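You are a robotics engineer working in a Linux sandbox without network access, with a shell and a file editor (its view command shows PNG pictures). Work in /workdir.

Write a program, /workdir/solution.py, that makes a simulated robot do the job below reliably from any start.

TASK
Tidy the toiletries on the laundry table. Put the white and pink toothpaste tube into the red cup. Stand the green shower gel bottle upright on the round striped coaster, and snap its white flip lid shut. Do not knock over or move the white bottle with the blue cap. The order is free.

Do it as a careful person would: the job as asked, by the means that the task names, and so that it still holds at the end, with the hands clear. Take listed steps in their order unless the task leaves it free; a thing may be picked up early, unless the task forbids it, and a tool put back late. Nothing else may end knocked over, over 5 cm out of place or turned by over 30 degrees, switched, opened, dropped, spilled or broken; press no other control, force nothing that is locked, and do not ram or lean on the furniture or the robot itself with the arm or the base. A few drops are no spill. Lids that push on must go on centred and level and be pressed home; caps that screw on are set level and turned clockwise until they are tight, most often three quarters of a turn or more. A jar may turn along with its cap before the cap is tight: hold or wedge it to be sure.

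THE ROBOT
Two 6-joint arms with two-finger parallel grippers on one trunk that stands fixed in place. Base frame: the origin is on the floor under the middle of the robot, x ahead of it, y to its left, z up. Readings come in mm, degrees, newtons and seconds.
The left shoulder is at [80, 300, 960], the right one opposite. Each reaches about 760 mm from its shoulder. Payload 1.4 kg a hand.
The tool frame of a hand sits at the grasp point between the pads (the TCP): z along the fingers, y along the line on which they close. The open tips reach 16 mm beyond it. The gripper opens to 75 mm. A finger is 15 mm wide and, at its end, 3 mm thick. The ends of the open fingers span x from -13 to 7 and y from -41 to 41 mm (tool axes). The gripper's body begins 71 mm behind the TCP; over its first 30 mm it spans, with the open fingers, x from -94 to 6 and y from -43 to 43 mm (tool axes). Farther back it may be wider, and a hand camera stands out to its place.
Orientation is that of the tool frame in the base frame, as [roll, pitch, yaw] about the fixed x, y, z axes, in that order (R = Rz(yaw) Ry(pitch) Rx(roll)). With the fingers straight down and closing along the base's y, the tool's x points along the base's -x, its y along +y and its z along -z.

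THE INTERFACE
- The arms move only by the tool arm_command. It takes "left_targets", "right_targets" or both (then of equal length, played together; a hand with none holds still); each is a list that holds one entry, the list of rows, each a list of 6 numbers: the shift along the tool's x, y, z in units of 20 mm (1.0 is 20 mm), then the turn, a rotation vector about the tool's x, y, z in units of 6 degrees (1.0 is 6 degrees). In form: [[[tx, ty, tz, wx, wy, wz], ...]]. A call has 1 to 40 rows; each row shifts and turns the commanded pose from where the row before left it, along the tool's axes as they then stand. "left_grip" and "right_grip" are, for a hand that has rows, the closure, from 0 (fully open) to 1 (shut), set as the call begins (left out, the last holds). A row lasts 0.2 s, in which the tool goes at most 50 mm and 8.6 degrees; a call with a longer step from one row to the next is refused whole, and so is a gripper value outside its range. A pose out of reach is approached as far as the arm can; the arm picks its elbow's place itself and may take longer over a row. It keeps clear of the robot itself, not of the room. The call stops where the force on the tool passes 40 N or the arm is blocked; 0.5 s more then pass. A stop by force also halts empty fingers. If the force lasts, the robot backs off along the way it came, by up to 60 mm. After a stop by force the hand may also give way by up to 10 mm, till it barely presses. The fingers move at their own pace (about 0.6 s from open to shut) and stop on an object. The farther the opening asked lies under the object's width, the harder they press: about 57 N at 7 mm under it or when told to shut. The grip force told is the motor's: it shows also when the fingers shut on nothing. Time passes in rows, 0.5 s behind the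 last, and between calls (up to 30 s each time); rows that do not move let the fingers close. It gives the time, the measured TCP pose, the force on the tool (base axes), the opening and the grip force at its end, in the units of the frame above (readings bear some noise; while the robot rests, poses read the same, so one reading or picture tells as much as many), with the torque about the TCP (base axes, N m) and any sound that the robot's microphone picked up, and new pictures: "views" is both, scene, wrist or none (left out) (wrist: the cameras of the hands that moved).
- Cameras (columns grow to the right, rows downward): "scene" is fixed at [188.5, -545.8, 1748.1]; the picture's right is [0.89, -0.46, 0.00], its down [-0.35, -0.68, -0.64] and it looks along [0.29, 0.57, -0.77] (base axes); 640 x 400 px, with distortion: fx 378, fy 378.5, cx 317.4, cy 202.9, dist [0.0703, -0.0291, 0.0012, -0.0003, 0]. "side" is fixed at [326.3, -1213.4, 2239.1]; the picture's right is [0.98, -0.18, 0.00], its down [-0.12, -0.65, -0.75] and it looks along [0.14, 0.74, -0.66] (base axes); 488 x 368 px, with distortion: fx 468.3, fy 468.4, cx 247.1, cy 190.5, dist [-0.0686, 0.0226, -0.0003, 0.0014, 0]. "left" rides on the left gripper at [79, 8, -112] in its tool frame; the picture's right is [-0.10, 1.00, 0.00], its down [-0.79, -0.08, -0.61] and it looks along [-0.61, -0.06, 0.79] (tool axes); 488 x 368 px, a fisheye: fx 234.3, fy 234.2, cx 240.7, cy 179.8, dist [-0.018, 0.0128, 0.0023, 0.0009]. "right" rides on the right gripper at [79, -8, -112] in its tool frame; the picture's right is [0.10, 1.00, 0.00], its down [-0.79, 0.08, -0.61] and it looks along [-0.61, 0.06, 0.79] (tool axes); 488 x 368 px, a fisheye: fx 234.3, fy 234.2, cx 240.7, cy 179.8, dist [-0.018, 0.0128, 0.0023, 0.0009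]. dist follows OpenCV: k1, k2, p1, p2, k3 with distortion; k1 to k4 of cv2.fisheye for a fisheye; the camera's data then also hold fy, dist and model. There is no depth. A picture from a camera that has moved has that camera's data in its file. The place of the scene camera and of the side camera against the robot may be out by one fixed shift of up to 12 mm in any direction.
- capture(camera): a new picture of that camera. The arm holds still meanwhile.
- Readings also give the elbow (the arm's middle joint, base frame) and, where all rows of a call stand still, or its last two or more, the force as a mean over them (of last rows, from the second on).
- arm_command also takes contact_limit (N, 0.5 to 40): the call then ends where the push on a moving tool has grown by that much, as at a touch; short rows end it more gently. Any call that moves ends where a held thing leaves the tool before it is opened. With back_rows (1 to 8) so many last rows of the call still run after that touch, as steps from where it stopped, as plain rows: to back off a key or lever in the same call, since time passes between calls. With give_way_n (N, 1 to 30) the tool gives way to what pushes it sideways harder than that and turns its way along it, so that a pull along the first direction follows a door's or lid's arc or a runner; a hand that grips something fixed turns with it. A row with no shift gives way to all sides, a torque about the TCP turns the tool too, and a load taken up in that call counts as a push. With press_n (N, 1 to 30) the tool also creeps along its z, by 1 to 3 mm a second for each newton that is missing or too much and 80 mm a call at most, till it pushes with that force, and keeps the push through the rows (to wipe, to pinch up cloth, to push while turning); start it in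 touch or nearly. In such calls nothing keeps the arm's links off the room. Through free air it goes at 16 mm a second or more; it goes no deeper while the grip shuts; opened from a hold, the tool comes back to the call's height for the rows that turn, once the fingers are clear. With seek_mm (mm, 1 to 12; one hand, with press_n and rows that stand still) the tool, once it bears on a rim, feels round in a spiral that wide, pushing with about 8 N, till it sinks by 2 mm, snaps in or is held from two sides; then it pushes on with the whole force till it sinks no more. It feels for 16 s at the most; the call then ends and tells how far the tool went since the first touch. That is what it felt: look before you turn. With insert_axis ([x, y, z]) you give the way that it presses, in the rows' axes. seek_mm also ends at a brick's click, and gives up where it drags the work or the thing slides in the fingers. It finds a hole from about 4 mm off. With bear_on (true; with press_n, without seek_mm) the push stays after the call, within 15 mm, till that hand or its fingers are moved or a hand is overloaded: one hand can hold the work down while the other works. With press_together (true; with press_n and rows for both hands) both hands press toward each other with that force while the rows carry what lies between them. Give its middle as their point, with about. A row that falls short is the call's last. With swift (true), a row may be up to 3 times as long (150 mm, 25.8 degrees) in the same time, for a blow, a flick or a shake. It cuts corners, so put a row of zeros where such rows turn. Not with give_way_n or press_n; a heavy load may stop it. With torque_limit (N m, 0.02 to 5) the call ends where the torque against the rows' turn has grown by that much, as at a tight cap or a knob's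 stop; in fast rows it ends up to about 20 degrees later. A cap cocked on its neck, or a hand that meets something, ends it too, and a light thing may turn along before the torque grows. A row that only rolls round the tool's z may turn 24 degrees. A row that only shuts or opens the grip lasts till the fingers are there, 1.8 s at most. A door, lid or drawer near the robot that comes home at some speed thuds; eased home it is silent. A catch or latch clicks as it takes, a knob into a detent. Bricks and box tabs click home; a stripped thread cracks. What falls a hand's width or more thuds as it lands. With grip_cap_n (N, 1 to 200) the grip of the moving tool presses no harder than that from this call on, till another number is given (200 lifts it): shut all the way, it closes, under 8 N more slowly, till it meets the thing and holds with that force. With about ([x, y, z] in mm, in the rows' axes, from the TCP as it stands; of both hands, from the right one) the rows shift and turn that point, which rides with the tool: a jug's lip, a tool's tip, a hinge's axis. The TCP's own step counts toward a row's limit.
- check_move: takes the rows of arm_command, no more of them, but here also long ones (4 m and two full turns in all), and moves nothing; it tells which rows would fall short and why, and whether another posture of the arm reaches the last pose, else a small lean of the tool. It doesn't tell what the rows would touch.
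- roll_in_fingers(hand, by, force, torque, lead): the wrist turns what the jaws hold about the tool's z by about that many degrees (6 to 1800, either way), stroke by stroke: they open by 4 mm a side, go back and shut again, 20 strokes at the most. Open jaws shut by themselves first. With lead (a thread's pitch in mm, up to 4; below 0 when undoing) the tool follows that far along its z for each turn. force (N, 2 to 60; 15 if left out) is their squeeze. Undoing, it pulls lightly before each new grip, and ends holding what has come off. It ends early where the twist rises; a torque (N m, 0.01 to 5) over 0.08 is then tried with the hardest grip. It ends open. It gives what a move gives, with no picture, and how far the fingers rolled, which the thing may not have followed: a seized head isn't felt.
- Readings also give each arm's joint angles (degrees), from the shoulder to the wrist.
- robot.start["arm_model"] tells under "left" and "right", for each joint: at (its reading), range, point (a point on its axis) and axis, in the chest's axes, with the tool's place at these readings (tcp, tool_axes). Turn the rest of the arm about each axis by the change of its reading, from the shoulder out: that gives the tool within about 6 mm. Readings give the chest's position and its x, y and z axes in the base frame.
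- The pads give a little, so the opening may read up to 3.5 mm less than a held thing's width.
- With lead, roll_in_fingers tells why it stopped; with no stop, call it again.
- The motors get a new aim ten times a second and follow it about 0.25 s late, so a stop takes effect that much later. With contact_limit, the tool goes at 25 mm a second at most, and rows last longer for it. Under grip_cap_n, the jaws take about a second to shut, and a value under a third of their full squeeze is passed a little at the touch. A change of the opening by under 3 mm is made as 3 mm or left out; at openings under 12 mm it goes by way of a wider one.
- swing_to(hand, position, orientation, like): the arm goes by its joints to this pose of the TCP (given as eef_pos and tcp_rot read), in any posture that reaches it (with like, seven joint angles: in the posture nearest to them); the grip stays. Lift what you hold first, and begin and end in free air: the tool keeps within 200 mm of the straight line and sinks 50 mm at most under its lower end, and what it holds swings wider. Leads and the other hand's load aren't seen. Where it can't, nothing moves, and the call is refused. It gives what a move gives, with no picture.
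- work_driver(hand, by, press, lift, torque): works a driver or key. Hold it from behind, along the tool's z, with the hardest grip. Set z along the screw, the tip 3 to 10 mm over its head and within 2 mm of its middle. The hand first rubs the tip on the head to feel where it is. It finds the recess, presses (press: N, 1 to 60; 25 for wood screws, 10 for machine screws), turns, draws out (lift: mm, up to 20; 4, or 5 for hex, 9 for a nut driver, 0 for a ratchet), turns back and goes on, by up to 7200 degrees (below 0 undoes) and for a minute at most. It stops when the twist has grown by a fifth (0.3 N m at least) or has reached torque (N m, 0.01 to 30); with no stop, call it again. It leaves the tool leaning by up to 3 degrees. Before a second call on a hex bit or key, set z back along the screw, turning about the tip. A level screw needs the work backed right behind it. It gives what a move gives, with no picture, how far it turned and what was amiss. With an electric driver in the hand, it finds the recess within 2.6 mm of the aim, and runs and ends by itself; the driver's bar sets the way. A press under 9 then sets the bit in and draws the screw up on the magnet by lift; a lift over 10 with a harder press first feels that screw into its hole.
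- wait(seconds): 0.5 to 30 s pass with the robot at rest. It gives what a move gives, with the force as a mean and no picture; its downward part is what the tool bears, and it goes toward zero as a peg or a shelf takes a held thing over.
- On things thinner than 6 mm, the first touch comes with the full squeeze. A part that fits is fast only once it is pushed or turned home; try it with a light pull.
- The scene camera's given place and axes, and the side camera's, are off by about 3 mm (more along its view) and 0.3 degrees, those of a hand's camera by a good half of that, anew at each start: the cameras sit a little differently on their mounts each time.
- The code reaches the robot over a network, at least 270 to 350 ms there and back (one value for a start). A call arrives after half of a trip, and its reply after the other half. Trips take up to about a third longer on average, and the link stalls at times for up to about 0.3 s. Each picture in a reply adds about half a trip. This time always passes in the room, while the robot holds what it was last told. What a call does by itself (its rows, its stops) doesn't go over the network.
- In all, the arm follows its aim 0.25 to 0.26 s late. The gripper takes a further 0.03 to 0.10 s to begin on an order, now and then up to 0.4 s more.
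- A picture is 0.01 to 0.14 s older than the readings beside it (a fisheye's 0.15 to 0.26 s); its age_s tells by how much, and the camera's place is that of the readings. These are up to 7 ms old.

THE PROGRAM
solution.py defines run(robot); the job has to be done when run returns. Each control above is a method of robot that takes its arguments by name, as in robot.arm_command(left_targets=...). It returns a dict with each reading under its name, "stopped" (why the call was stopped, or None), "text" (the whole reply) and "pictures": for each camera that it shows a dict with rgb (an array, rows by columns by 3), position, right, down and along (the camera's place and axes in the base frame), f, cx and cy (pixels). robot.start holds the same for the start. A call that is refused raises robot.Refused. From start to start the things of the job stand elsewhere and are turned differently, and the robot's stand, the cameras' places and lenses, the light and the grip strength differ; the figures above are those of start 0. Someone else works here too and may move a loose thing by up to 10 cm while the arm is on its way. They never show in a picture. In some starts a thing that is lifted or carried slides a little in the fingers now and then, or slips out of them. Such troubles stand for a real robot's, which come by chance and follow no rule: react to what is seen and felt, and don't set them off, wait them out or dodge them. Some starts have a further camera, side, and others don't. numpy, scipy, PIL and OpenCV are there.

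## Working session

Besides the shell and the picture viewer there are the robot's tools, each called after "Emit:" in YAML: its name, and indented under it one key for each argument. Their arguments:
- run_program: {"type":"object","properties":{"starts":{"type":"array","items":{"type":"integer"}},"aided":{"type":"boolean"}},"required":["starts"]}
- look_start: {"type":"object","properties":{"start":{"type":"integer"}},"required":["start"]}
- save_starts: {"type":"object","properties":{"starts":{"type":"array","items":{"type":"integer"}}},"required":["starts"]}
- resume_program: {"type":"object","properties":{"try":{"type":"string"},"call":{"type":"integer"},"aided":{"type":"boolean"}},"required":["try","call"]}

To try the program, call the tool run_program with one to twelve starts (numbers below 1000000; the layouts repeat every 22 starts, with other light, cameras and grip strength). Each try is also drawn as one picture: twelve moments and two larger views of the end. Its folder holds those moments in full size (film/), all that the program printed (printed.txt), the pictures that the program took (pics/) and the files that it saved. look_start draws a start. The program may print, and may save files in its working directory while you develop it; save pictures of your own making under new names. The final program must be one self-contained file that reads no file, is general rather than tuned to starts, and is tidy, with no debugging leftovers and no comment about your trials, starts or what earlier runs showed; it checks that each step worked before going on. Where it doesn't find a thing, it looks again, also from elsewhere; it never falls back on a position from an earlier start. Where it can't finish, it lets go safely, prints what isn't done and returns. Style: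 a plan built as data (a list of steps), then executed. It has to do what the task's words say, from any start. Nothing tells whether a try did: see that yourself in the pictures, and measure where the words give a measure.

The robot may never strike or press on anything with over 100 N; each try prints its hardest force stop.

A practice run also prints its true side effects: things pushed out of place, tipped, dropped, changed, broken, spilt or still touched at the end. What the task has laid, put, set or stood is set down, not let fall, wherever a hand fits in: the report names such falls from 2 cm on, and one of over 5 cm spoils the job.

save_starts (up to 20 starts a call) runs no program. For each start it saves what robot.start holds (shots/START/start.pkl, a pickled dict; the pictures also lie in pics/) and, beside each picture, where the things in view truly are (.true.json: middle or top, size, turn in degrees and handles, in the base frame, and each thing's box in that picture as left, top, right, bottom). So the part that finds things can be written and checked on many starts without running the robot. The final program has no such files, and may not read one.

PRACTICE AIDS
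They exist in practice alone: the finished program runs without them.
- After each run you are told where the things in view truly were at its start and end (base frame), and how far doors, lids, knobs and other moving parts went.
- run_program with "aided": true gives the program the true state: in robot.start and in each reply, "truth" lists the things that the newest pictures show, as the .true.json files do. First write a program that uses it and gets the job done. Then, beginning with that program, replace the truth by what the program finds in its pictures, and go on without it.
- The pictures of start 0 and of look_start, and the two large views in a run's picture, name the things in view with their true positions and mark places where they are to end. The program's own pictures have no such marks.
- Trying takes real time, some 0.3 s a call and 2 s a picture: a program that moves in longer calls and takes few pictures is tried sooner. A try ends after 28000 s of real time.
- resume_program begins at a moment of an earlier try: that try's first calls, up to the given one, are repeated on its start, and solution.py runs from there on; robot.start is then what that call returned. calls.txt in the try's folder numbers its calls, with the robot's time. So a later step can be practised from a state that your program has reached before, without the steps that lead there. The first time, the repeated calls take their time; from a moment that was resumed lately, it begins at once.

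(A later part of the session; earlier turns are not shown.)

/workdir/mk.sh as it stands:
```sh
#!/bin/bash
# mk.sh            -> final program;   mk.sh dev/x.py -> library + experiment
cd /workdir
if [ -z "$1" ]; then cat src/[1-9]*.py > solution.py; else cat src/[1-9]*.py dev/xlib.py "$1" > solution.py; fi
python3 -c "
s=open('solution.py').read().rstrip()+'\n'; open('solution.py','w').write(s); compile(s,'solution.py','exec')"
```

```bash
cd /workdir && cat src/8_work.py src/9_plan.py
```

```text
# ---------------------------------------------------------------- doing the work

LOOKOUTS = [(20, 350, 50), (40, 430, 45), (25, 465, 45)]        # inward heading, reach and dip of a hand
LAST_LEG = 110.0                                # this far from its goal, the hand stops for a look
EMPTY = 1.5                                     # fingers that are less open hold nothing
LIGHT_SQUEEZE = 7.0                             # lets the bottle swing between the fingers
SHOVES = (26.0, 30.0, 34.0, 38.0)               # for a lid that a steady press hasn't shut
LOOSENED = 18.0                                 # a thing that has slid this far is gripped anew


class Worker:
    def __init__(self, robot):
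        self.world = World(robot)
        self.room = Room(self.world)
        self.arms = list(self.world.arms.values())
        self.bottle, self.tube, self.cup, self.coaster = (
            self.world.things[name] for name in ("bottle", "tube", "cup", "coaster"))
        self.withdrawn = False                  # both hands are at home and have looked from there
        self.lid_clicked = False
        self.shoves = iter((None, *SHOVES))

    # ------------------------------------------------------------ going and looking

    def travel(self, arm, goal, opening=None, short_by=0.0):
        self.withdrawn = False
        way = [arm.pose, *self.room.way(arm, goal, arm.opening if opening is None else opening)]
        poses = np.concatenate([between(a, b, 10, 3) for a, b in zip(way, way[1:])])
        left = np.r_[np.cumsum(effort(poses[:0:-1], poses[-2::-1]))[::-1], 0]
        stride = 2 if arm.held else 3
        poses = poses[left >= short_by] if left[0] > 1.6 * short_by else poses
        arm.move(poses[::-stride][::-1], stride=40, opening=opening)
        arm.anchor()

    def park(self, arm):
        if effort(arm.pose, arm.home) > 40:
            self.travel(arm, arm.home)

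    def feel(self, arm):
        """Makes sure that the hand still has what it took."""
        arm.play([], still=3)
        if arm.opening < EMPTY:
            raise Trouble(f"the {self.world.release(arm).name} has slipped out of the fingers")

    def look(self, arm, *things):
        """Looks from where the arm is; these things must not be gone."""
        if arm.held:
            self.feel(arm)
        self.world.look(arm)
        if arm.held and arm.held.seen < 1:
            self.feel(arm)
        for thing in things:
            if thing.seen < 0:
                raise Trouble(f"the {thing.name} is no longer where it was")

    def approach(self, choose, things, opening=None):
        """Goes to the pose that choose names and looks from there, until the choice stays the same."""
        for visit in range(10):
            arm, ready, choice = choose()
            if visit and effort(arm.pose, ready) < NEAR:
                arm.settle(ready)
                return arm, choice
            for other in self.arms:
                if other is not arm:
                    self.park(other)
            self.travel(arm, ready, opening, LAST_LEG)
            self.look(arm, *things)
        raise Trouble("the things don't keep still")

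    def survey(self):
        """Draws both hands back and looks at everything."""
        if not self.world.known:
            self.world.look()
            self.room.note_table()
        for arm in self.arms:
            self.park(arm)
        self.world.look(*self.arms)
        self.world.drop_denied()
        self.room.note_table()
        self.withdrawn = True

    def find(self):
        """Surveys the table and, while a thing is missing, looks for it from elsewhere."""
        self.survey()
        for arm, (inward, reach, dip) in itertools.product(self.arms, LOOKOUTS):
            heading = -inward * np.sign(arm.base[1])
            lookout = pose(arm.base + turn("z", heading) @ [reach, 0, 200], pointing(heading, dip))
            if not self.all_found() and self.room.clearance(arm, lookout[None], FULLY_OPEN)[0] > 15:
                with suppress(Trouble):
                    self.park(next(other for other in self.arms if other is not arm))
                    self.travel(arm, lookout)
                    self.world.look(arm)
                    self.room.note_table()

    def recover(self):
        """After trouble: looks at what has happened, and again with the hands drawn back."""
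        for arm in self.arms:
            if effort(arm.pose, arm.home) > 40:
                arm.send([])
                self.world.look(arm)
                try:
                    self.park(arm)
                except Trouble:
                    arm.send([shifted(backed(arm.pose, 40), 20 * UP)], stride=10)
        with suppress(Trouble):
            self.survey()

    # ------------------------------------------------------------ the lid

    def note_click(self, arm):
        if arm.clicked:
            self.lid_clicked, self.bottle.lid = True, 0

    def fold_lid(self):
        def choose():
            arm, start = cheapest(folds(self.room, self.bottle))
            return arm, start, start[None, :3, :3]

        arm, axes = self.approach(choose, [self.bottle], opening=0)
        if self.bottle.lid > FOLDED:
            arc = lid_arc(self.bottle, axes, np.arange(self.bottle.lid, 9, -10))[:, 0]
            arm.clicked = False
            arm.move(arc, stride=6)
            arm.settle(arc[-1], within=3)
            self.note_click(arm)
            arm.move([shifted(arc[-1], HOVER * UP)], stride=10)
            self.look(arm, self.bottle)

    def press_lid(self):
        def choose():
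            if self.bottle.lid > FOLDED or self.bottle.lies:
                raise Trouble("the lid isn't ready to be pressed")
            arm, touch = cheapest(presses(self.room, self.bottle))
            return arm, shifted(touch, HOVER * UP), touch

        arm, touch = self.approach(choose, [self.bottle], opening=0)
        arm.clicked = False
        arm.move([shifted(touch, 8 * UP)], stride=8)
        arm.settle(shifted(touch, 8 * UP))
        arm.move([touch], stride=4)
        shove = next(self.shoves, SHOVES[-1])
        for force in np.arange(3, 12 if shove else 36, 2.5):
            stopped = arm.send([touch], lift=-force, still=2)
            off = arm.pose[:3, 3] - touch[:3, 3]
            if stopped or arm.clicked or np.hypot(*off[:2]) > 10 or off[2] < -12 - force * 0.6:
                break
        else:
            if shove:
                arm.shove(touch, shove)
        self.note_click(arm)
        arm.move([touch])
        arm.move([shifted(touch, HOVER * UP)], stride=10)
        self.look(arm, self.bottle)

    # ------------------------------------------------------------ carrying

    def grasp(self, arm, thing, grasp, squeeze):
        """Goes straight in from the stand-off and shuts the fingers on the thing."""
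        arm.move([backed(grasp, 25)], stride=12)
        arm.settle(backed(grasp, 25), within=3)
        arm.move([grasp], stride=8)
        arm.settle(grasp)
        arm.fingers(0, grip_cap_n=squeeze)
        if arm.opening < EMPTY:
            arm.fingers(FULLY_OPEN)
            arm.move([backed(grasp, STAND_OFF)], stride=10)
            raise Trouble(f"the fingers missed the {thing.name}")
        if thing.lies:                          # the fingers have turned it into line
            askew = (bearing(thing.pose[:3, 2]) - bearing(arm.pose[:3, 1])) % 180 - 90
            pinch = arm.pose[:3, 3]
            thing.pose = pose(pinch, turn("z", -askew)) @ shifted(thing.pose, -pinch)
        arm.held, arm.grip, thing.taken_from = thing, inverse(arm.pose) @ thing.pose, thing.place

    def needs_hoisting(self, thing):
        return thing is self.bottle and thing.lies

    def take_up(self, thing, goals):
        """Grips the thing firmly, so that it can be brought to the first goal that allows it."""
        def choose():
            for goal in goals:
                carry = not self.needs_hoisting(thing) and best_carry(self.room, thing, goal)
                if carry:
                    return carry.arm, backed(carry.grasp, STAND_OFF), carry.grasp
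            raise Trouble(f"no arm can take the {thing.name}")

        arm, grasp = self.approach(choose, [thing], opening=FULLY_OPEN)
        self.grasp(arm, thing, grasp, thing.kind["squeeze"])
        arm.send([shifted(arm.pose, HOVER * UP)], stride=6)
        return arm

    def hoist(self, thing):
        """Lifts the lying bottle by its top, held so lightly that it swings upright."""
        def choose():
            if not thing.lies:
                raise Trouble(f"the {thing.name} isn't lying after all")
            arm, (low, high) = cheapest(hoists(self.room, thing))
            return arm, backed(low, STAND_OFF), (low, high)

        arm, (low, high) = self.approach(choose, [thing], opening=FULLY_OPEN)
        self.grasp(arm, thing, low, LIGHT_SQUEEZE)
        arc = hoist_arc(thing, low, high)
        yaw = bearing(high[:3, 1]) - bearing(arm.grip[1, :3])
        arm.grip = inverse(high) @ pose([*thing.place[:2], TABLE], turn("z", yaw))
        for piece in np.array_split(arc, 3):
            arm.send(piece, lift=arm.weight / 2)
            self.feel(arm)
        arm.fingers(0, grip_cap_n=thing.kind["squeeze"])
        arm.send([shifted(high, HOVER * UP)], stride=6)
        return arm

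    def set_down(self, arm, goals, target):
        """Brings the held thing to the first of the goals that its grip allows."""
        thing = arm.held

        def choose():
            for goal in goals:
                aims = goal(self.room, arm, thing)
                release = len(aims.cost) and best_release(self.room, arm, thing, arm.grip, aims, arm.pose)
                if release:
                    return arm, release.entry, release
            raise Trouble(f"the {thing.name} can't be put down as it is held")

        _, release = self.approach(choose, target)
        almost = shifted(release.final, 8 * UP)
        try:
            arm.move([almost], stride=8)
        except Trouble:
            arm.send([release.entry], stride=8)
            raise
        arm.settle(almost, within=3)
        arm.send([shifted(release.final, -2 * UP)], lift=0, stride=4, still=2)
        self.let_go(arm)

    def let_go(self, arm):
        arm.send([], lift=0, trim=np.zeros(6))
        arm.fingers(min(arm.opening + 40, FULLY_OPEN))
        self.world.release(arm)
        arm.move([backed(shifted(arm.pose, 4 * UP), STAND_OFF)], stride=10)
        self.world.look(arm)

    def carry(self, thing, goal, *target):
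        """Carries the thing to its goal or, failing that, to where it can be taken up better."""
        goals = [goal, stood_handy, laid_handy] if thing.lies else [goal, stood_handy]
        arm = self.hoist(thing) if self.needs_hoisting(thing) else self.take_up(thing, goals)
        held_at = inverse(arm.grip)[:3, 3]
        for attempt in range(6):
            try:
                self.look(arm)
                slid = np.linalg.norm(inverse(arm.grip)[:3, 3] - held_at)
                if attempt < 4:
                    return self.set_down(arm, ([right_below] if slid > LOOSENED else []) + goals, target)
                return self.set_down(arm, [right_below, stood_handy], [])
            except Trouble as trouble:
                if arm.held is None:
                    raise
                print(f"while carrying the {thing.name}: {trouble}")
        height = apply(arm.pose @ arm.grip, thing.skin())[:, 2].min() - TABLE
        arm.send([shifted(arm.pose, -height * UP)], stride=4)
        self.let_go(arm)

    # ------------------------------------------------------------ checks

    def knows(self, names):
        return all(self.world.things[name].pose is not None for name in names)

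    def all_found(self):
        return self.knows(KINDS)

    def bottle_on_coaster(self):
        foot = apply(inverse(self.coaster.pose), self.bottle.place)
        return self.bottle.seen >= 0 and self.bottle.lean < 6 and np.hypot(*foot[:2]) < 20

    def tube_in_cup(self):
        foot = apply(inverse(self.cup.pose), self.tube.place)
        return self.tube.seen >= 0 and not self.tube.lies and np.hypot(*foot[:2]) < 35 and foot[2] < 50


# ---------------------------------------------------------------- the plan

Step = namedtuple("Step", "goal needs tries do done")

PLAN = [
    Step("find the things", [], 4, Worker.find, Worker.all_found),
    Step("have the gel bottle upright for its lid", ["bottle"], 4,
         lambda w: w.carry(w.bottle, stood_handy), lambda w: w.lid_clicked or not w.bottle.lies),
    Step("fold the flip lid down", ["bottle"], 5, Worker.fold_lid, lambda w: w.bottle.lid <= FOLDED),
    Step("snap the flip lid shut", ["bottle"], 6, Worker.press_lid, lambda w: w.lid_clicked),
    Step("stand the gel bottle on the coaster", ["bottle", "coaster"], 10,
         lambda w: w.carry(w.bottle, on_coaster, w.coaster), Worker.bottle_on_coaster),
    Step("put the toothpaste tube into the cup", ["tube", "cup"], 10,
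         lambda w: w.carry(w.tube, in_cup, w.cup), Worker.tube_in_cup),
    Step("draw the hands back and look over the work", [], 6, Worker.survey, lambda w: w.withdrawn),
]


def run(robot):
    worker, tried = Worker(robot), Counter()

    def is_done(step):
        return worker.knows(step.needs) and step.done(worker)

    def is_due(step):
        return worker.knows(step.needs) and tried[step.goal] < step.tries and not is_done(step)

    while step := next(filter(is_due, PLAN), None):
        tried[step.goal] += 1
        try:
            step.do(worker)
        except (Trouble, robot.Refused) as trouble:
            print(f"{step.goal}: {trouble}")
            worker.recover()
    left = [step.goal for step in PLAN if not is_done(step)]
    print("Not done: " + "; ".join(left) if left else "All done.")
```

```bash
cd /workdir && awk 'length>110 {print FILENAME": "FNR": "length}' src/*.py; ./mk.sh && rm -rf src_v6 && cp -r src src_v6 && python3 -m pyflakes solution.py 2>&1 | head; grep -n "truth\|open(\|pickle\|import " solution.py; wc solution.py; md5sum solution.py
```

```text
python3.13: No module named pyflakes
7:import itertools
8:from collections import Counter, namedtuple
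9:from contextlib import suppress
11:import cv2
12:import numpy as np
13:from scipy.sparse.csgraph import dijkstra
14:from scipy.spatial.distance import cdist
15:from scipy.spatial.transform import Rotation
1067:            if not is_open(a, b):
 1614  9766 80955 solution.py
8cc94f27e7e1ace50255d2573b7bf426  solution.py
```

Emit:
run_program:
  starts: [200,201,202,203,204,205,206,207,208,209,210,211]

```text
start 200: the program ran to its end; ended at 266 s after 166 calls; force stops 0; side effects: none; picture: runs/036_start200/film.png
truly, at the start (base frame, mm): toothpaste tube middle [633.0, -240.0, 982.0], turned -165.0 degrees; glazed cup middle [763.0, -66.0, 945.0], turned 141.0 degrees; shower gel bottle middle [580.0, 11.0, 988.0], turned 86.0 degrees; beaded coaster middle [738.0, 135.0, 904.0], turned -172.0 degrees; shower gel bottle flip lid middle [564.0, 12.0, 1097.0], turned to 70.0 degrees (shut 0.0, open 150.0); cream cleaner middle [900.0, 59.0, 1003.0], turned -122.0 degrees; laundry table right drawer middle [566.0, -373.0, 798.0], slid to 0.0 (shut 0.0, open 270.0); laundry table left drawer middle [566.0, 132.0, 798.0], slid to 0.0 (shut 0.0, open 270.0); spray bottle middle [500.0, -640.0, 1035.0], turned -90.0 degrees; spray bottle trigger middle [500.0, -603.0, 1125.0], turned to -0.0 degrees (shut 0.0, open 20.0)
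truly, at the end (base frame, mm): toothpaste tube middle [770.0, -63.0, 987.0], turned -153.0 degrees; glazed cup middle [763.0, -66.0, 945.0], turned 141.0 degrees; shower gel bottle middle [739.0, 138.0, 996.0], turned 116.0 degrees; beaded coaster middle [738.0, 135.0, 904.0], turned -172.0 degrees; shower gel bottle flip lid middle [739.0, 138.0, 1088.0], turned to -0.0 degrees (shut 0.0, open 150.0); cream cleaner middle [900.0, 59.0, 1003.0], turned -122.0 degrees; fuse box main breaker middle [364.0, 450.0, 1381.0], turned to 28.0 degrees (shut -28.0, open 28.0); fuse box lights breaker middle [390.0, 455.0, 1379.0], turned to 28.0 degrees (shut -28.0, open 28.0); fuse box sockets breaker middle [408.0, 455.0, 1379.0], turned to 28.0 degrees (shut -28.0, open 28.0); fuse box cover middle [480.0, 434.0, 1357.0], turned to -0.0 degrees (shut 0.0, open 100.0); spray bottle trigger middle [500.0, -603.0, 1125.0], turned to -0.0 degrees (shut 0.0, open 20.0)
truly, parts that move: shower gel bottle flip lid turns from 0 (shut) to 150 (open) degrees: 70 at the start, -0 to 70 on the way, -0 at the end; laundry table right drawer slides from 0 (shut) to 270 (open) mm: 0 at the start, 0 to 0 on the way, 0 at the end; laundry table left drawer slides from 0 (shut) to 270 (open) mm: 0 at the start, 0 to 0 on the way, 0 at the end; spray bottle trigger turns from 0 (shut) to 20 (open) degrees: -0 at the start, -0 to -0 on the way, -0 at the end; fuse box cover turns from 0 (shut) to 100 (open) degrees: -0 at the start, -0 to -0 on the way, -0 at the end; fuse box lights breaker turns from -28 (shut) to 28 (open) degrees: 28 at the start, 28 to 28 on the way, 28 at the end; fuse box sockets breaker turns from -28 (shut) to 28 (open) degrees: 28 at the start, 28 to 28 on the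 way, 28 at the end; fuse box main breaker turns from -28 (shut) to 28 (open) degrees: 28 at the start, 28 to 28 on the way, 28 at the end
while carrying the tube: the right arm stopped: stopped in row 7 (right hand): the held thing left the tool; the commanded pose is now the measured one
put the toothpaste tube into the cup: the tube has slipped out of the fingers
All done.

start 201: the program ran to its end; ended at 179 s after 121 calls; force stops 0; side effects: none; picture: runs/036_start201/film.png
truly, at the start (base frame, mm): toothpaste tube middle [663.0, -235.0, 982.0], turned 101.0 degrees; glazed cup middle [619.0, -54.0, 945.0], turned -95.0 degrees; shower gel bottle middle [501.0, 92.0, 988.0], turned 121.0 degrees; beaded coaster middle [584.0, 270.0, 904.0], turned 179.0 degrees; shower gel bottle flip lid middle [487.0, 84.0, 1097.0], turned to 70.0 degrees (shut 0.0, open 150.0); cream cleaner middle [757.0, 251.0, 1003.0], turned 174.0 degrees; laundry table right drawer middle [616.0, -323.0, 798.0], slid to 0.0 (shut 0.0, open 270.0); laundry table left drawer middle [616.0, 182.0, 798.0], slid to 0.0 (shut 0.0, open 270.0); spray bottle middle [550.0, -590.0, 1035.0], turned -90.0 degrees; spray bottle trigger middle [550.0, -553.0, 1125.0], turned to -0.0 degrees (shut 0.0, open 20.0); cream cleaner flip lid middle [757.0, 251.0, 1110.0], turned to -0.0 degrees (shut 0.0, open 150.0)
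truly, at the end (base frame, mm): toothpaste tube middle [614.0, -54.0, 987.0], turned 164.0 degrees; glazed cup middle [619.0, -54.0, 945.0], turned -95.0 degrees; shower gel bottle middle [582.0, 273.0, 996.0], turned 127.0 degrees; beaded coaster middle [584.0, 270.0, 904.0], turned 179.0 degrees; shower gel bottle flip lid middle [583.0, 273.0, 1088.0], turned to -0.0 degrees (shut 0.0, open 150.0); cream cleaner middle [757.0, 251.0, 1003.0], turned 174.0 degrees; fuse box main breaker middle [414.0, 500.0, 1381.0], turned to 28.0 degrees (shut -28.0, open 28.0); fuse box lights breaker middle [440.0, 505.0, 1379.0], turned to 28.0 degrees (shut -28.0, open 28.0); fuse box sockets breaker middle [458.0, 505.0, 1379.0], turned to 28.0 degrees (shut -28.0, open 28.0); spray bottle trigger middle [550.0, -553.0, 1125.0], turned to -0.0 degrees (shut 0.0, open 20.0); fuse box cover middle [530.0, 484.0, 1357.0], turned to -0.0 degrees (shut 0.0, open 100.0)
truly, parts that move: shower gel bottle flip lid turns from 0 (shut) to 150 (open) degrees: 70 at the start, -0 to 70 on the way, -0 at the end; laundry table right drawer slides from 0 (shut) to 270 (open) mm: 0 at the start, 0 to 0 on the way, 0 at the end; laundry table left drawer slides from 0 (shut) to 270 (open) mm: 0 at the start, 0 to 0 on the way, 0 at the end; spray bottle trigger turns from 0 (shut) to 20 (open) degrees: -0 at the start, -0 to -0 on the way, -0 at the end; cream cleaner flip lid turns from 0 (shut) to 150 (open) degrees: -0 at the start, -0 to -0 on the way, -0 at the end; fuse box cover turns from 0 (shut) to 100 (open) degrees: -0 at the start, -0 to -0 on the way, -0 at the end; fuse box lights breaker turns from -28 (shut) to 28 (open) degrees: 28 at the start, 28 to 28 on the way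, 28 at the end; fuse box sockets breaker turns from -28 (shut) to 28 (open) degrees: 28 at the start, 28 to 28 on the way, 28 at the end
All done.

start 202: the program ran to its end; ended at 191 s after 123 calls; force stops 0; side effects: none; picture: runs/036_start202/film.png
truly, at the start (base frame, mm): toothpaste tube middle [590.0, -199.0, 982.0], turned -153.0 degrees; glazed cup middle [740.0, 97.0, 945.0], turned 96.0 degrees; shower gel bottle middle [526.0, 185.0, 988.0], turned -93.0 degrees; beaded coaster middle [726.0, 223.0, 904.0], turned 94.0 degrees; shower gel bottle flip lid middle [542.0, 184.0, 1097.0], turned to 70.0 degrees (shut 0.0, open 150.0); cream cleaner middle [913.0, 312.0, 1003.0], turned -23.0 degrees; spray bottle middle [600.0, -440.0, 1035.0], turned -90.0 degrees; laundry table left drawer middle [666.0, 332.0, 798.0], slid to 0.0 (shut 0.0, open 270.0); laundry table right drawer middle [666.0, -173.0, 798.0], slid to 0.0 (shut 0.0, open 270.0); spray bottle trigger middle [600.0, -403.0, 1125.0], turned to -0.0 degrees (shut 0.0, open 20.0)
truly, at the end (base frame, mm): toothpaste tube middle [748.0, 100.0, 988.0], turned -152.0 degrees; glazed cup middle [740.0, 97.0, 945.0], turned 96.0 degrees; shower gel bottle middle [725.0, 223.0, 996.0], turned -121.0 degrees; beaded coaster middle [726.0, 223.0, 904.0], turned 94.0 degrees; shower gel bottle flip lid middle [725.0, 223.0, 1088.0], turned to -0.0 degrees (shut 0.0, open 150.0); cream cleaner middle [913.0, 312.0, 1003.0], turned -23.0 degrees; spray bottle trigger middle [600.0, -403.0, 1125.0], turned to -0.0 degrees (shut 0.0, open 20.0); spray bottle middle [600.0, -440.0, 1035.0], turned -90.0 degrees
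truly, parts that move: shower gel bottle flip lid turns from 0 (shut) to 150 (open) degrees: 70 at the start, -0 to 70 on the way, -0 at the end; laundry table left drawer slides from 0 (shut) to 270 (open) mm: 0 at the start, 0 to 0 on the way, 0 at the end; laundry table right drawer slides from 0 (shut) to 270 (open) mm: 0 at the start, 0 to 0 on the way, 0 at the end; spray bottle trigger turns from 0 (shut) to 20 (open) degrees: -0 at the start, -0 to -0 on the way, -0 at the end; cream cleaner flip lid turns from 0 (shut) to 150 (open) degrees: -0 at the start, -0 to -0 on the way, -0 at the end; iron heat dial turns from 0 (shut) to 270 (open) degrees: 0 at the start, 0 to 0 on the way, 0 at the end
All done.

start 203: the program ran to its end; ended at 196 s after 124 calls; force stops 0; side effects: none; picture: runs/036_start203/film.png
truly, at the start (base frame, mm): toothpaste tube middle [567.0, -211.0, 982.0], turned 150.0 degrees; glazed cup middle [754.0, -11.0, 945.0], turned -155.0 degrees; shower gel bottle middle [543.0, 108.0, 988.0], turned 171.0 degrees; beaded coaster middle [727.0, 202.0, 904.0], turned 15.0 degrees; shower gel bottle flip lid middle [540.0, 92.0, 1097.0], turned to 70.0 degrees (shut 0.0, open 150.0); cream cleaner middle [933.0, -5.0, 1003.0], turned -20.0 degrees; laundry table right drawer middle [666.0, -373.0, 798.0], slid to 0.0 (shut 0.0, open 270.0); laundry table left drawer middle [666.0, 132.0, 798.0], slid to 0.0 (shut 0.0, open 270.0); spray bottle middle [600.0, -640.0, 1035.0], turned -90.0 degrees; spray bottle trigger middle [600.0, -603.0, 1125.0], turned to -0.0 degrees (shut 0.0, open 20.0)
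truly, at the end (base frame, mm): toothpaste tube middle [762.0, -8.0, 987.0], turned -168.0 degrees; glazed cup middle [754.0, -11.0, 945.0], turned -155.0 degrees; shower gel bottle middle [726.0, 205.0, 996.0], turned 151.0 degrees; beaded coaster middle [727.0, 202.0, 904.0], turned 15.0 degrees; shower gel bottle flip lid middle [726.0, 206.0, 1088.0], turned to -0.0 degrees (shut 0.0, open 150.0); cream cleaner middle [933.0, -5.0, 1003.0], turned -20.0 degrees; fuse box main breaker middle [464.0, 450.0, 1381.0], turned to 28.0 degrees (shut -28.0, open 28.0); fuse box lights breaker middle [490.0, 455.0, 1379.0], turned to 28.0 degrees (shut -28.0, open 28.0); fuse box sockets breaker middle [508.0, 455.0, 1379.0], turned to 28.0 degrees (shut -28.0, open 28.0); fuse box cover middle [580.0, 434.0, 1357.0], turned to -0.0 degrees (shut 0.0, open 100.0)
truly, parts that move: shower gel bottle flip lid turns from 0 (shut) to 150 (open) degrees: 70 at the start, -0 to 70 on the way, -0 at the end; laundry table right drawer slides from 0 (shut) to 270 (open) mm: 0 at the start, 0 to 0 on the way, 0 at the end; laundry table left drawer slides from 0 (shut) to 270 (open) mm: 0 at the start, 0 to 0 on the way, 0 at the end; spray bottle trigger turns from 0 (shut) to 20 (open) degrees: -0 at the start, -0 to -0 on the way, -0 at the end; fuse box cover turns from 0 (shut) to 100 (open) degrees: -0 at the start, -0 to -0 on the way, -0 at the end; fuse box main breaker turns from -28 (shut) to 28 (open) degrees: 28 at the start, 28 to 28 on the way, 28 at the end; fuse box lights breaker turns from -28 (shut) to 28 (open) degrees: 28 at the start, 28 to 28 on the way, 28 at the end; fuse box sockets breaker turns from -28 (shut) to 28 (open) degrees: 28 at the start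, 28 to 28 on the way, 28 at the end
All done.

start 204: the program ran to its end; ended at 222 s after 138 calls; force stops 0; side effects: none; picture: runs/036_start204/film.png
truly, at the start (base frame, mm): toothpaste tube middle [535.0, -263.0, 982.0], turned -77.0 degrees; glazed cup middle [689.0, -247.0, 945.0], turned 2.0 degrees; shower gel bottle middle [554.0, -3.0, 988.0], turned 119.0 degrees; beaded coaster middle [754.0, 161.0, 904.0], turned -171.0 degrees; shower gel bottle flip lid middle [540.0, -11.0, 1097.0], turned to 70.0 degrees (shut 0.0, open 150.0); cream cleaner middle [942.0, 77.0, 1003.0], turned 4.0 degrees; laundry table right drawer middle [566.0, -373.0, 798.0], slid to 0.0 (shut 0.0, open 270.0); laundry table left drawer middle [566.0, 132.0, 798.0], slid to 0.0 (shut 0.0, open 270.0); spray bottle middle [500.0, -640.0, 1035.0], turned -90.0 degrees; spray bottle trigger middle [500.0, -603.0, 1125.0], turned to -0.0 degrees (shut 0.0, open 20.0)
truly, at the end (base frame, mm): toothpaste tube middle [692.0, -248.0, 987.0], turned -25.0 degrees; glazed cup middle [689.0, -247.0, 945.0], turned 2.0 degrees; shower gel bottle middle [754.0, 163.0, 996.0], turned 128.0 degrees; beaded coaster middle [754.0, 161.0, 904.0], turned -171.0 degrees; shower gel bottle flip lid middle [754.0, 163.0, 1088.0], turned to -0.0 degrees (shut 0.0, open 150.0); cream cleaner middle [942.0, 77.0, 1003.0], turned 4.0 degrees; fuse box main breaker middle [364.0, 450.0, 1381.0], turned to 28.0 degrees (shut -28.0, open 28.0); fuse box lights breaker middle [390.0, 455.0, 1379.0], turned to 28.0 degrees (shut -28.0, open 28.0); fuse box sockets breaker middle [408.0, 455.0, 1379.0], turned to 28.0 degrees (shut -28.0, open 28.0); fuse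 box cover middle [480.0, 434.0, 1357.0], turned to -0.0 degrees (shut 0.0, open 100.0); spray bottle trigger middle [500.0, -603.0, 1125.0], turned to -0.0 degrees (shut 0.0, open 20.0)
truly, parts that move: shower gel bottle flip lid turns from 0 (shut) to 150 (open) degrees: 70 at the start, -0 to 70 on the way, -0 at the end; laundry table right drawer slides from 0 (shut) to 270 (open) mm: 0 at the start, 0 to 0 on the way, 0 at the end; laundry table left drawer slides from 0 (shut) to 270 (open) mm: 0 at the start, 0 to 0 on the way, 0 at the end; spray bottle trigger turns from 0 (shut) to 20 (open) degrees: -0 at the start, -0 to -0 on the way, -0 at the end; fuse box main breaker turns from -28 (shut) to 28 (open) degrees: 28 at the start, 28 to 28 on the way, 28 at the end; fuse box cover turns from 0 (shut) to 100 (open) degrees: -0 at the start, -0 to -0 on the way, -0 at the end; fuse box lights breaker turns from -28 (shut) to 28 (open) degrees: 28 at the start, 28 to 28 on the way, 28 at the end; fuse box sockets breaker turns from -28 (shut) to 28 (open) degrees: 28 at the start, 28 to 28 on the way, 28 at the end
All done.

start 205: the program ran to its end; ended at 210 s after 130 calls; force stops 0; side effects: none; picture: runs/036_start205/film.png
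truly, at the start (base frame, mm): toothpaste tube middle [480.0, -182.0, 982.0], turned 28.0 degrees; glazed cup middle [761.0, -111.0, 945.0], turned -70.0 degrees; shower gel bottle middle [493.0, -31.0, 988.0], turned -16.0 degrees; beaded coaster middle [572.0, 203.0, 904.0], turned -177.0 degrees; shower gel bottle flip lid middle [497.0, -15.0, 1097.0], turned to 70.0 degrees (shut 0.0, open 150.0); cream cleaner middle [777.0, 51.0, 1003.0], turned 32.0 degrees; laundry table right drawer middle [566.0, -423.0, 798.0], slid to 0.0 (shut 0.0, open 270.0); laundry table left drawer middle [566.0, 82.0, 798.0], slid to 0.0 (shut 0.0, open 270.0)
truly, at the end (base frame, mm): toothpaste tube middle [767.0, -107.0, 987.0], turned -6.0 degrees; glazed cup middle [761.0, -111.0, 945.0], turned -70.0 degrees; shower gel bottle middle [572.0, 201.0, 996.0], turned 70.0 degrees; beaded coaster middle [572.0, 203.0, 904.0], turned -177.0 degrees; shower gel bottle flip lid middle [573.0, 201.0, 1088.0], turned to -0.0 degrees (shut 0.0, open 150.0); cream cleaner middle [777.0, 51.0, 1003.0], turned 32.0 degrees; fuse box main breaker middle [364.0, 400.0, 1381.0], turned to 28.0 degrees (shut -28.0, open 28.0); fuse box lights breaker middle [390.0, 405.0, 1379.0], turned to 28.0 degrees (shut -28.0, open 28.0); fuse box sockets breaker middle [408.0, 405.0, 1379.0], turned to 28.0 degrees (shut -28.0, open 28.0); fuse box cover middle [480.0, 384.0, 1357.0], turned to -0.0 degrees (shut 0.0, open 100.0)
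truly, parts that move: shower gel bottle flip lid turns from 0 (shut) to 150 (open) degrees: 70 at the start, -0 to 70 on the way, -0 at the end; laundry table right drawer slides from 0 (shut) to 270 (open) mm: 0 at the start, 0 to 0 on the way, 0 at the end; laundry table left drawer slides from 0 (shut) to 270 (open) mm: 0 at the start, 0 to 0 on the way, 0 at the end; fuse box main breaker turns from -28 (shut) to 28 (open) degrees: 28 at the start, 28 to 28 on the way, 28 at the end; fuse box cover turns from 0 (shut) to 100 (open) degrees: -0 at the start, -0 to -0 on the way, -0 at the end; fuse box sockets breaker turns from -28 (shut) to 28 (open) degrees: 28 at the start, 28 to 28 on the way, 28 at the end; fuse box oven breaker turns from -28 (shut) to 28 (open) degrees: 28 at the start, 28 to 28 on the way, 28 at the end; cream cleaner flip lid turns from 0 (shut) to 150 (open) degrees: -0 at the start, -0 to -0 on the way, -0 at the end
All done.

start 206: the program ran to its end; ended at 189 s after 117 calls; force stops 0; side effects: none; picture: runs/036_start206/film.png
truly, at the start (base frame, mm): toothpaste tube middle [678.0, -21.0, 982.0], turned -162.0 degrees; glazed cup middle [681.0, 76.0, 945.0], turned 8.0 degrees; shower gel bottle middle [542.0, 308.0, 988.0], turned 85.0 degrees; beaded coaster middle [664.0, 255.0, 904.0], turned -117.0 degrees; shower gel bottle flip lid middle [526.0, 309.0, 1097.0], turned to 70.0 degrees (shut 0.0, open 150.0); cream cleaner middle [915.0, 176.0, 1003.0], turned -47.0 degrees; laundry table right drawer middle [566.0, -323.0, 798.0], slid to 0.0 (shut 0.0, open 270.0); laundry table left drawer middle [566.0, 182.0, 798.0], slid to 0.0 (shut 0.0, open 270.0); spray bottle middle [500.0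, -590.0, 1035.0], turned -90.0 degrees; spray bottle trigger middle [500.0, -553.0, 1125.0], turned to -0.0 degrees (shut 0.0, open 20.0)
truly, at the end (base frame, mm): toothpaste tube middle [678.0, 78.0, 987.0], turned 150.0 degrees; glazed cup middle [681.0, 76.0, 945.0], turned 8.0 degrees; shower gel bottle middle [662.0, 255.0, 996.0], turned 66.0 degrees; beaded coaster middle [664.0, 255.0, 904.0], turned -117.0 degrees; shower gel bottle flip lid middle [663.0, 255.0, 1088.0], turned to -0.0 degrees (shut 0.0, open 150.0); cream cleaner middle [915.0, 176.0, 1003.0], turned -47.0 degrees; fuse box main breaker middle [364.0, 500.0, 1381.0], turned to 28.0 degrees (shut -28.0, open 28.0); fuse box lights breaker middle [390.0, 505.0, 1379.0], turned to 28.0 degrees (shut -28.0, open 28.0); fuse box sockets breaker middle [408.0, 505.0, 1379.0], turned to 28.0 degrees (shut -28.0, open 28.0); fuse box cover middle [480.0, 484.0, 1357.0], turned to -0.0 degrees (shut 0.0, open 100.0); spray bottle trigger middle [500.0, -553.0, 1125.0], turned to -0.0 degrees (shut 0.0, open 20.0)
truly, parts that move: shower gel bottle flip lid turns from 0 (shut) to 150 (open) degrees: 70 at the start, -0 to 70 on the way, -0 at the end; laundry table right drawer slides from 0 (shut) to 270 (open) mm: 0 at the start, 0 to 0 on the way, 0 at the end; laundry table left drawer slides from 0 (shut) to 270 (open) mm: 0 at the start, 0 to 0 on the way, 0 at the end; spray bottle trigger turns from 0 (shut) to 20 (open) degrees: -0 at the start, -0 to -0 on the way, -0 at the end; fuse box main breaker turns from -28 (shut) to 28 (open) degrees: 28 at the start, 28 to 28 on the way, 28 at the end; fuse box lights breaker turns from -28 (shut) to 28 (open) degrees: 28 at the start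, 28 to 28 on the way, 28 at the end; fuse box sockets breaker turns from -28 (shut) to 28 (open) degrees: 28 at the start, 28 to 28 on the way, 28 at the end; fuse box cover turns from 0 (shut) to 100 (open) degrees: -0 at the start, -0 to -0 on the way, -0 at the end
All done.

start 207: the program ran to its end; ended at 204 s after 127 calls; force stops 0; side effects: none; picture: runs/036_start207/film.png
truly, at the start (base frame, mm): toothpaste tube middle [513.0, -236.0, 982.0], turned 136.0 degrees; glazed cup middle [793.0, -156.0, 945.0], turned 177.0 degrees; shower gel bottle middle [488.0, 210.0, 988.0], turned 77.0 degrees; beaded coaster middle [645.0, 143.0, 904.0], turned -134.0 degrees; shower gel bottle flip lid middle [472.0, 214.0, 1097.0], turned to 70.0 degrees (shut 0.0, open 150.0); cream cleaner middle [912.0, 156.0, 1003.0], turned 28.0 degrees; laundry table right drawer middle [566.0, -423.0, 798.0], slid to 0.0 (shut 0.0, open 270.0); laundry table left drawer middle [566.0, 82.0, 798.0], slid to 0.0 (shut 0.0, open 270.0)
truly, at the end (base frame, mm): toothpaste tube middle [801.0, -157.0, 987.0], turned -170.0 degrees; glazed cup middle [793.0, -156.0, 945.0], turned 177.0 degrees; shower gel bottle middle [643.0, 142.0, 996.0], turned 55.0 degrees; beaded coaster middle [645.0, 143.0, 904.0], turned -134.0 degrees; shower gel bottle flip lid middle [643.0, 142.0, 1088.0], turned to -0.0 degrees (shut 0.0, open 150.0); cream cleaner middle [912.0, 156.0, 1003.0], turned 28.0 degrees; fuse box main breaker middle [364.0, 400.0, 1381.0], turned to 28.0 degrees (shut -28.0, open 28.0); fuse box lights breaker middle [390.0, 405.0, 1379.0], turned to 28.0 degrees (shut -28.0, open 28.0); fuse box sockets breaker middle [408.0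, 405.0, 1379.0], turned to 28.0 degrees (shut -28.0, open 28.0); fuse box cover middle [480.0, 384.0, 1357.0], turned to -0.0 degrees (shut 0.0, open 100.0); fuse box oven breaker middle [570.0, 405.0, 1379.0], turned to 28.0 degrees (shut -28.0, open 28.0)
truly, parts that move: shower gel bottle flip lid turns from 0 (shut) to 150 (open) degrees: 70 at the start, -0 to 70 on the way, -0 at the end; laundry table right drawer slides from 0 (shut) to 270 (open) mm: 0 at the start, 0 to 0 on the way, 0 at the end; laundry table left drawer slides from 0 (shut) to 270 (open) mm: 0 at the start, 0 to 0 on the way, 0 at the end; fuse box main breaker turns from -28 (shut) to 28 (open) degrees: 28 at the start, 28 to 28 on the way, 28 at the end; fuse box cover turns from 0 (shut) to 100 (open) degrees: -0 at the start, -0 to -0 on the way, -0 at the end; fuse box lights breaker turns from -28 (shut) to 28 (open) degrees: 28 at the start, 28 to 28 on the way, 28 at the end; fuse box sockets breaker turns from -28 (shut) to 28 (open) degrees: 28 at the start, 28 to 28 on the way, 28 at the end; fuse box oven breaker turns from -28 (shut) to 28 (open) degrees: 28 at the start, 28 to 28 on the way, 28 at the end
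All done.

start 208: the program ran to its end; ended at 179 s after 124 calls; force stops 0; side effects: none; picture: runs/036_start208/film.png
truly, at the start (base frame, mm): toothpaste tube middle [623.0, -370.0, 982.0], turned -175.0 degrees; glazed cup middle [801.0, -210.0, 945.0], turned -140.0 degrees; shower gel bottle middle [534.0, -62.0, 988.0], turned 146.0 degrees; beaded coaster middle [684.0, 69.0, 904.0], turned 56.0 degrees; shower gel bottle flip lid middle [525.0, -76.0, 1097.0], turned to 70.0 degrees (shut 0.0, open 150.0); cream cleaner middle [880.0, 23.0, 1003.0], turned -25.0 degrees; laundry table right drawer middle [566.0, -323.0, 798.0], slid to 0.0 (shut 0.0, open 270.0); laundry table left drawer middle [566.0, 182.0, 798.0], slid to 0.0 (shut 0.0, open 270.0); spray bottle middle [500.0, -590.0, 1035.0], turned -90.0 degrees; spray bottle trigger middle [500.0, -553.0, 1125.0], turned to -0.0 degrees (shut 0.0, open 20.0)
truly, at the end (base frame, mm): toothpaste tube middle [809.0, -208.0, 988.0], turned 166.0 degrees; glazed cup middle [801.0, -210.0, 945.0], turned -140.0 degrees; shower gel bottle middle [688.0, 71.0, 996.0], turned 111.0 degrees; beaded coaster middle [684.0, 69.0, 904.0], turned 56.0 degrees; shower gel bottle flip lid middle [688.0, 71.0, 1088.0], turned to -0.0 degrees (shut 0.0, open 150.0); cream cleaner middle [880.0, 23.0, 1003.0], turned -25.0 degrees; fuse box main breaker middle [364.0, 500.0, 1381.0], turned to 28.0 degrees (shut -28.0, open 28.0); spray bottle trigger middle [500.0, -553.0, 1125.0], turned to -0.0 degrees (shut 0.0, open 20.0); fuse box cover middle [480.0, 484.0, 1357.0], turned to -0.0 degrees (shut 0.0, open 100.0); spray bottle middle [500.0, -590.0, 1035.0], turned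 -90.0 degrees
truly, parts that move: shower gel bottle flip lid turns from 0 (shut) to 150 (open) degrees: 70 at the start, -0 to 70 on the way, -0 at the end; laundry table right drawer slides from 0 (shut) to 270 (open) mm: 0 at the start, 0 to 0 on the way, 0 at the end; laundry table left drawer slides from 0 (shut) to 270 (open) mm: 0 at the start, 0 to 0 on the way, 0 at the end; spray bottle trigger turns from 0 (shut) to 20 (open) degrees: -0 at the start, -0 to -0 on the way, -0 at the end; fuse box cover turns from 0 (shut) to 100 (open) degrees: -0 at the start, -0 to -0 on the way, -0 at the end; fuse box main breaker turns from -28 (shut) to 28 (open) degrees: 28 at the start, 28 to 28 on the way, 28 at the end; fuse box lights breaker turns from -28 (shut) to 28 (open) degrees: 28 at the start, 28 to 28 on the way, 28 at the end; cream cleaner flip lid turns from 0 (shut) to 150 (open) degrees: -0 at the start, -0 to -0 on the way, -0 at the end
All done.

start 209: the program ran to its end; ended at 190 s after 127 calls; force stops 0; side effects: none; picture: runs/036_start209/film.png
truly, at the start (base frame, mm): toothpaste tube middle [594.0, -167.0, 982.0], turned -43.0 degrees; glazed cup middle [738.0, 66.0, 945.0], turned 40.0 degrees; shower gel bottle middle [487.0, 227.0, 988.0], turned 12.0 degrees; beaded coaster middle [658.0, 323.0, 904.0], turned 146.0 degrees; shower gel bottle flip lid middle [484.0, 243.0, 1097.0], turned to 70.0 degrees (shut 0.0, open 150.0); cream cleaner middle [839.0, 228.0, 1003.0], turned -138.0 degrees; laundry table right drawer middle [566.0, -423.0, 798.0], slid to 0.0 (shut 0.0, open 270.0); laundry table left drawer middle [566.0, 82.0, 798.0], slid to 0.0 (shut 0.0, open 270.0)
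truly, at the end (base frame, mm): toothpaste tube middle [740.0, 64.0, 987.0], turned 1.0 degrees; glazed cup middle [738.0, 66.0, 945.0], turned 40.0 degrees; shower gel bottle middle [656.0, 323.0, 996.0], turned -5.0 degrees; beaded coaster middle [658.0, 323.0, 904.0], turned 146.0 degrees; shower gel bottle flip lid middle [656.0, 323.0, 1088.0], turned to -0.0 degrees (shut 0.0, open 150.0); cream cleaner middle [839.0, 228.0, 1003.0], turned -138.0 degrees; fuse box main breaker middle [364.0, 400.0, 1381.0], turned to 28.0 degrees (shut -28.0, open 28.0); fuse box lights breaker middle [390.0, 405.0, 1379.0], turned to 28.0 degrees (shut -28.0, open 28.0); fuse box sockets breaker middle [408.0, 405.0, 1379.0], turned to 28.0 degrees (shut -28.0, open 28.0); fuse box cover middle [480.0, 384.0, 1357.0], turned to -0.0 degrees (shut 0.0, open 100.0); fuse box oven breaker middle [570.0, 405.0, 1379.0], turned to 28.0 degrees (shut -28.0, open 28.0)
truly, parts that move: shower gel bottle flip lid turns from 0 (shut) to 150 (open) degrees: 70 at the start, -0 to 70 on the way, -0 at the end; laundry table right drawer slides from 0 (shut) to 270 (open) mm: 0 at the start, 0 to 0 on the way, 0 at the end; laundry table left drawer slides from 0 (shut) to 270 (open) mm: 0 at the start, 0 to 0 on the way, 0 at the end; fuse box main breaker turns from -28 (shut) to 28 (open) degrees: 28 at the start, 28 to 28 on the way, 28 at the end; fuse box cover turns from 0 (shut) to 100 (open) degrees: -0 at the start, -0 to -0 on the way, -0 at the end; fuse box lights breaker turns from -28 (shut) to 28 (open) degrees: 28 at the start, 28 to 28 on the way, 28 at the end; fuse box sockets breaker turns from -28 (shut) to 28 (open) degrees: 28 at the start, 28 to 28 on the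 way, 28 at the end; cream cleaner flip lid turns from 0 (shut) to 150 (open) degrees: -0 at the start, -0 to -0 on the way, -0 at the end
All done.

start 210: the program ran to its end; ended at 203 s after 126 calls; force stops 0; side effects: none; picture: runs/036_start210/film.png
truly, at the start (base frame, mm): toothpaste tube middle [621.0, -162.0, 982.0], turned 56.0 degrees; glazed cup middle [716.0, 7.0, 945.0], turned 178.0 degrees; shower gel bottle middle [551.0, 79.0, 988.0], turned -114.0 degrees; beaded coaster middle [677.0, 191.0, 904.0], turned -55.0 degrees; shower gel bottle flip lid middle [566.0, 72.0, 1097.0], turned to 70.0 degrees (shut 0.0, open 150.0); cream cleaner middle [860.0, 108.0, 1003.0], turned -2.0 degrees; spray bottle trigger middle [400.0, -603.0, 1125.0], turned to -0.0 degrees (shut 0.0, open 20.0); spray bottle middle [400.0, -640.0, 1035.0], turned -90.0 degrees; laundry table left drawer middle [466.0, 132.0, 798.0], slid to 0.0 (shut 0.0, open 270.0); laundry table right drawer middle [466.0, -373.0, 798.0], slid to 0.0 (shut 0.0, open 270.0); fuse box cover middle [380.0, 434.0, 1357.0], turned to -0.0 degrees (shut 0.0, open 100.0); fuse box main breaker middle [264.0, 450.0, 1381.0], turned to 28.0 degrees (shut -28.0, open 28.0)
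truly, at the end (base frame, mm): toothpaste tube middle [724.0, 11.0, 987.0], turned 24.0 degrees; glazed cup middle [716.0, 7.0, 945.0], turned 178.0 degrees; shower gel bottle middle [679.0, 191.0, 996.0], turned -133.0 degrees; beaded coaster middle [677.0, 191.0, 904.0], turned -55.0 degrees; shower gel bottle flip lid middle [678.0, 191.0, 1088.0], turned to -0.0 degrees (shut 0.0, open 150.0); cream cleaner middle [860.0, 108.0, 1003.0], turned -2.0 degrees; fuse box cover middle [380.0, 434.0, 1357.0], turned to -0.0 degrees (shut 0.0, open 100.0); fuse box main breaker middle [264.0, 450.0, 1381.0], turned to 28.0 degrees (shut -28.0, open 28.0); spray bottle trigger middle [400.0, -603.0, 1125.0], turned to -0.0 degrees (shut 0.0, open 20.0); fuse box oven breaker middle [470.0, 455.0, 1379.0], turned to 28.0 degrees (shut -28.0, open 28.0); laundry table left drawer middle [466.0, 132.0, 798.0], slid to 0.0 (shut 0.0, open 270.0); laundry table right drawer middle [466.0, -373.0, 798.0], slid to 0.0 (shut 0.0, open 270.0); spray bottle middle [400.0, -640.0, 1035.0], turned -90.0 degrees
truly, parts that move: shower gel bottle flip lid turns from 0 (shut) to 150 (open) degrees: 70 at the start, -0 to 70 on the way, -0 at the end; spray bottle trigger turns from 0 (shut) to 20 (open) degrees: -0 at the start, -0 to -0 on the way, -0 at the end; laundry table left drawer slides from 0 (shut) to 270 (open) mm: 0 at the start, 0 to 0 on the way, 0 at the end; laundry table right drawer slides from 0 (shut) to 270 (open) mm: 0 at the start, 0 to 0 on the way, 0 at the end; fuse box cover turns from 0 (shut) to 100 (open) degrees: -0 at the start, -0 to -0 on the way, -0 at the end; fuse box main breaker turns from -28 (shut) to 28 (open) degrees: 28 at the start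, 28 to 28 on the way, 28 at the end; fuse box oven breaker turns from -28 (shut) to 28 (open) degrees: 28 at the start, 28 to 28 on the way, 28 at the end; cream cleaner flip lid turns from 0 (shut) to 150 (open) degrees: -0 at the start, -0 to -0 on the way, -0 at the end
All done.

start 211: the program ran to its end; ended at 192 s after 121 calls; force stops 0; side effects: none; picture: runs/036_start211/film.png
truly, at the start (base frame, mm): toothpaste tube middle [559.0, -416.0, 982.0], turned -40.0 degrees; glazed cup middle [624.0, -183.0, 945.0], turned 52.0 degrees; shower gel bottle middle [477.0, 76.0, 988.0], turned -133.0 degrees; beaded coaster middle [550.0, 204.0, 904.0], turned 12.0 degrees; shower gel bottle flip lid middle [489.0, 65.0, 1097.0], turned to 70.0 degrees (shut 0.0, open 150.0); cream cleaner middle [849.0, -21.0, 1003.0], turned 64.0 degrees; laundry table right drawer middle [516.0, -323.0, 798.0], slid to 0.0 (shut 0.0, open 270.0); laundry table left drawer middle [516.0, 182.0, 798.0], slid to 0.0 (shut 0.0, open 270.0); spray bottle middle [450.0, -590.0, 1035.0], turned -90.0 degrees; spray bottle trigger middle [450.0, -553.0, 1125.0], turned to -0.0 degrees (shut 0.0, open 20.0)
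truly, at the end (base frame, mm): toothpaste tube middle [620.0, -182.0, 987.0], turned -17.0 degrees; glazed cup middle [624.0, -183.0, 945.0], turned 52.0 degrees; shower gel bottle middle [548.0, 207.0, 996.0], turned -133.0 degrees; beaded coaster middle [550.0, 204.0, 904.0], turned 12.0 degrees; shower gel bottle flip lid middle [548.0, 207.0, 1088.0], turned to -0.0 degrees (shut 0.0, open 150.0); cream cleaner middle [849.0, -21.0, 1003.0], turned 64.0 degrees; spray bottle trigger middle [450.0, -553.0, 1125.0], turned to -0.0 degrees (shut 0.0, open 20.0); fuse box main breaker middle [314.0, 500.0, 1381.0], turned to 28.0 degrees (shut -28.0, open 28.0); fuse box lights breaker middle [340.0, 505.0, 1379.0], turned to 28.0 degrees (shut -28.0, open 28.0); fuse box cover middle [430.0, 484.0, 1357.0], turned to -0.0 degrees (shut 0.0, open 100.0); spray bottle middle [450.0, -590.0, 1035.0], turned -90.0 degrees; laundry table left drawer middle [516.0, 182.0, 798.0], slid to 0.0 (shut 0.0, open 270.0); laundry table right drawer middle [516.0, -323.0, 798.0], slid to 0.0 (shut 0.0, open 270.0); fuse box oven breaker middle [520.0, 505.0, 1379.0], turned to 28.0 degrees (shut -28.0, open 28.0)
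truly, parts that move: shower gel bottle flip lid turns from 0 (shut) to 150 (open) degrees: 70 at the start, -0 to 70 on the way, -0 at the end; laundry table right drawer slides from 0 (shut) to 270 (open) mm: 0 at the start, 0 to 0 on the way, 0 at the end; laundry table left drawer slides from 0 (shut) to 270 (open) mm: 0 at the start, 0 to 0 on the way, 0 at the end; spray bottle trigger turns from 0 (shut) to 20 (open) degrees: -0 at the start, -0 to -0 on the way, -0 at the end; fuse box main breaker turns from -28 (shut) to 28 (open) degrees: 28 at the start, 28 to 28 on the way, 28 at the end; fuse box cover turns from 0 (shut) to 100 (open) degrees: -0 at the start, -0 to -0 on the way, -0 at the end; fuse box oven breaker turns from -28 (shut) to 28 (open) degrees: 28 at the start, 28 to 28 on the way, 28 at the end; fuse box lights breaker turns from -28 (shut) to 28 (open) degrees: 28 at the start, 28 to 28 on the way, 28 at the end
All done.
```

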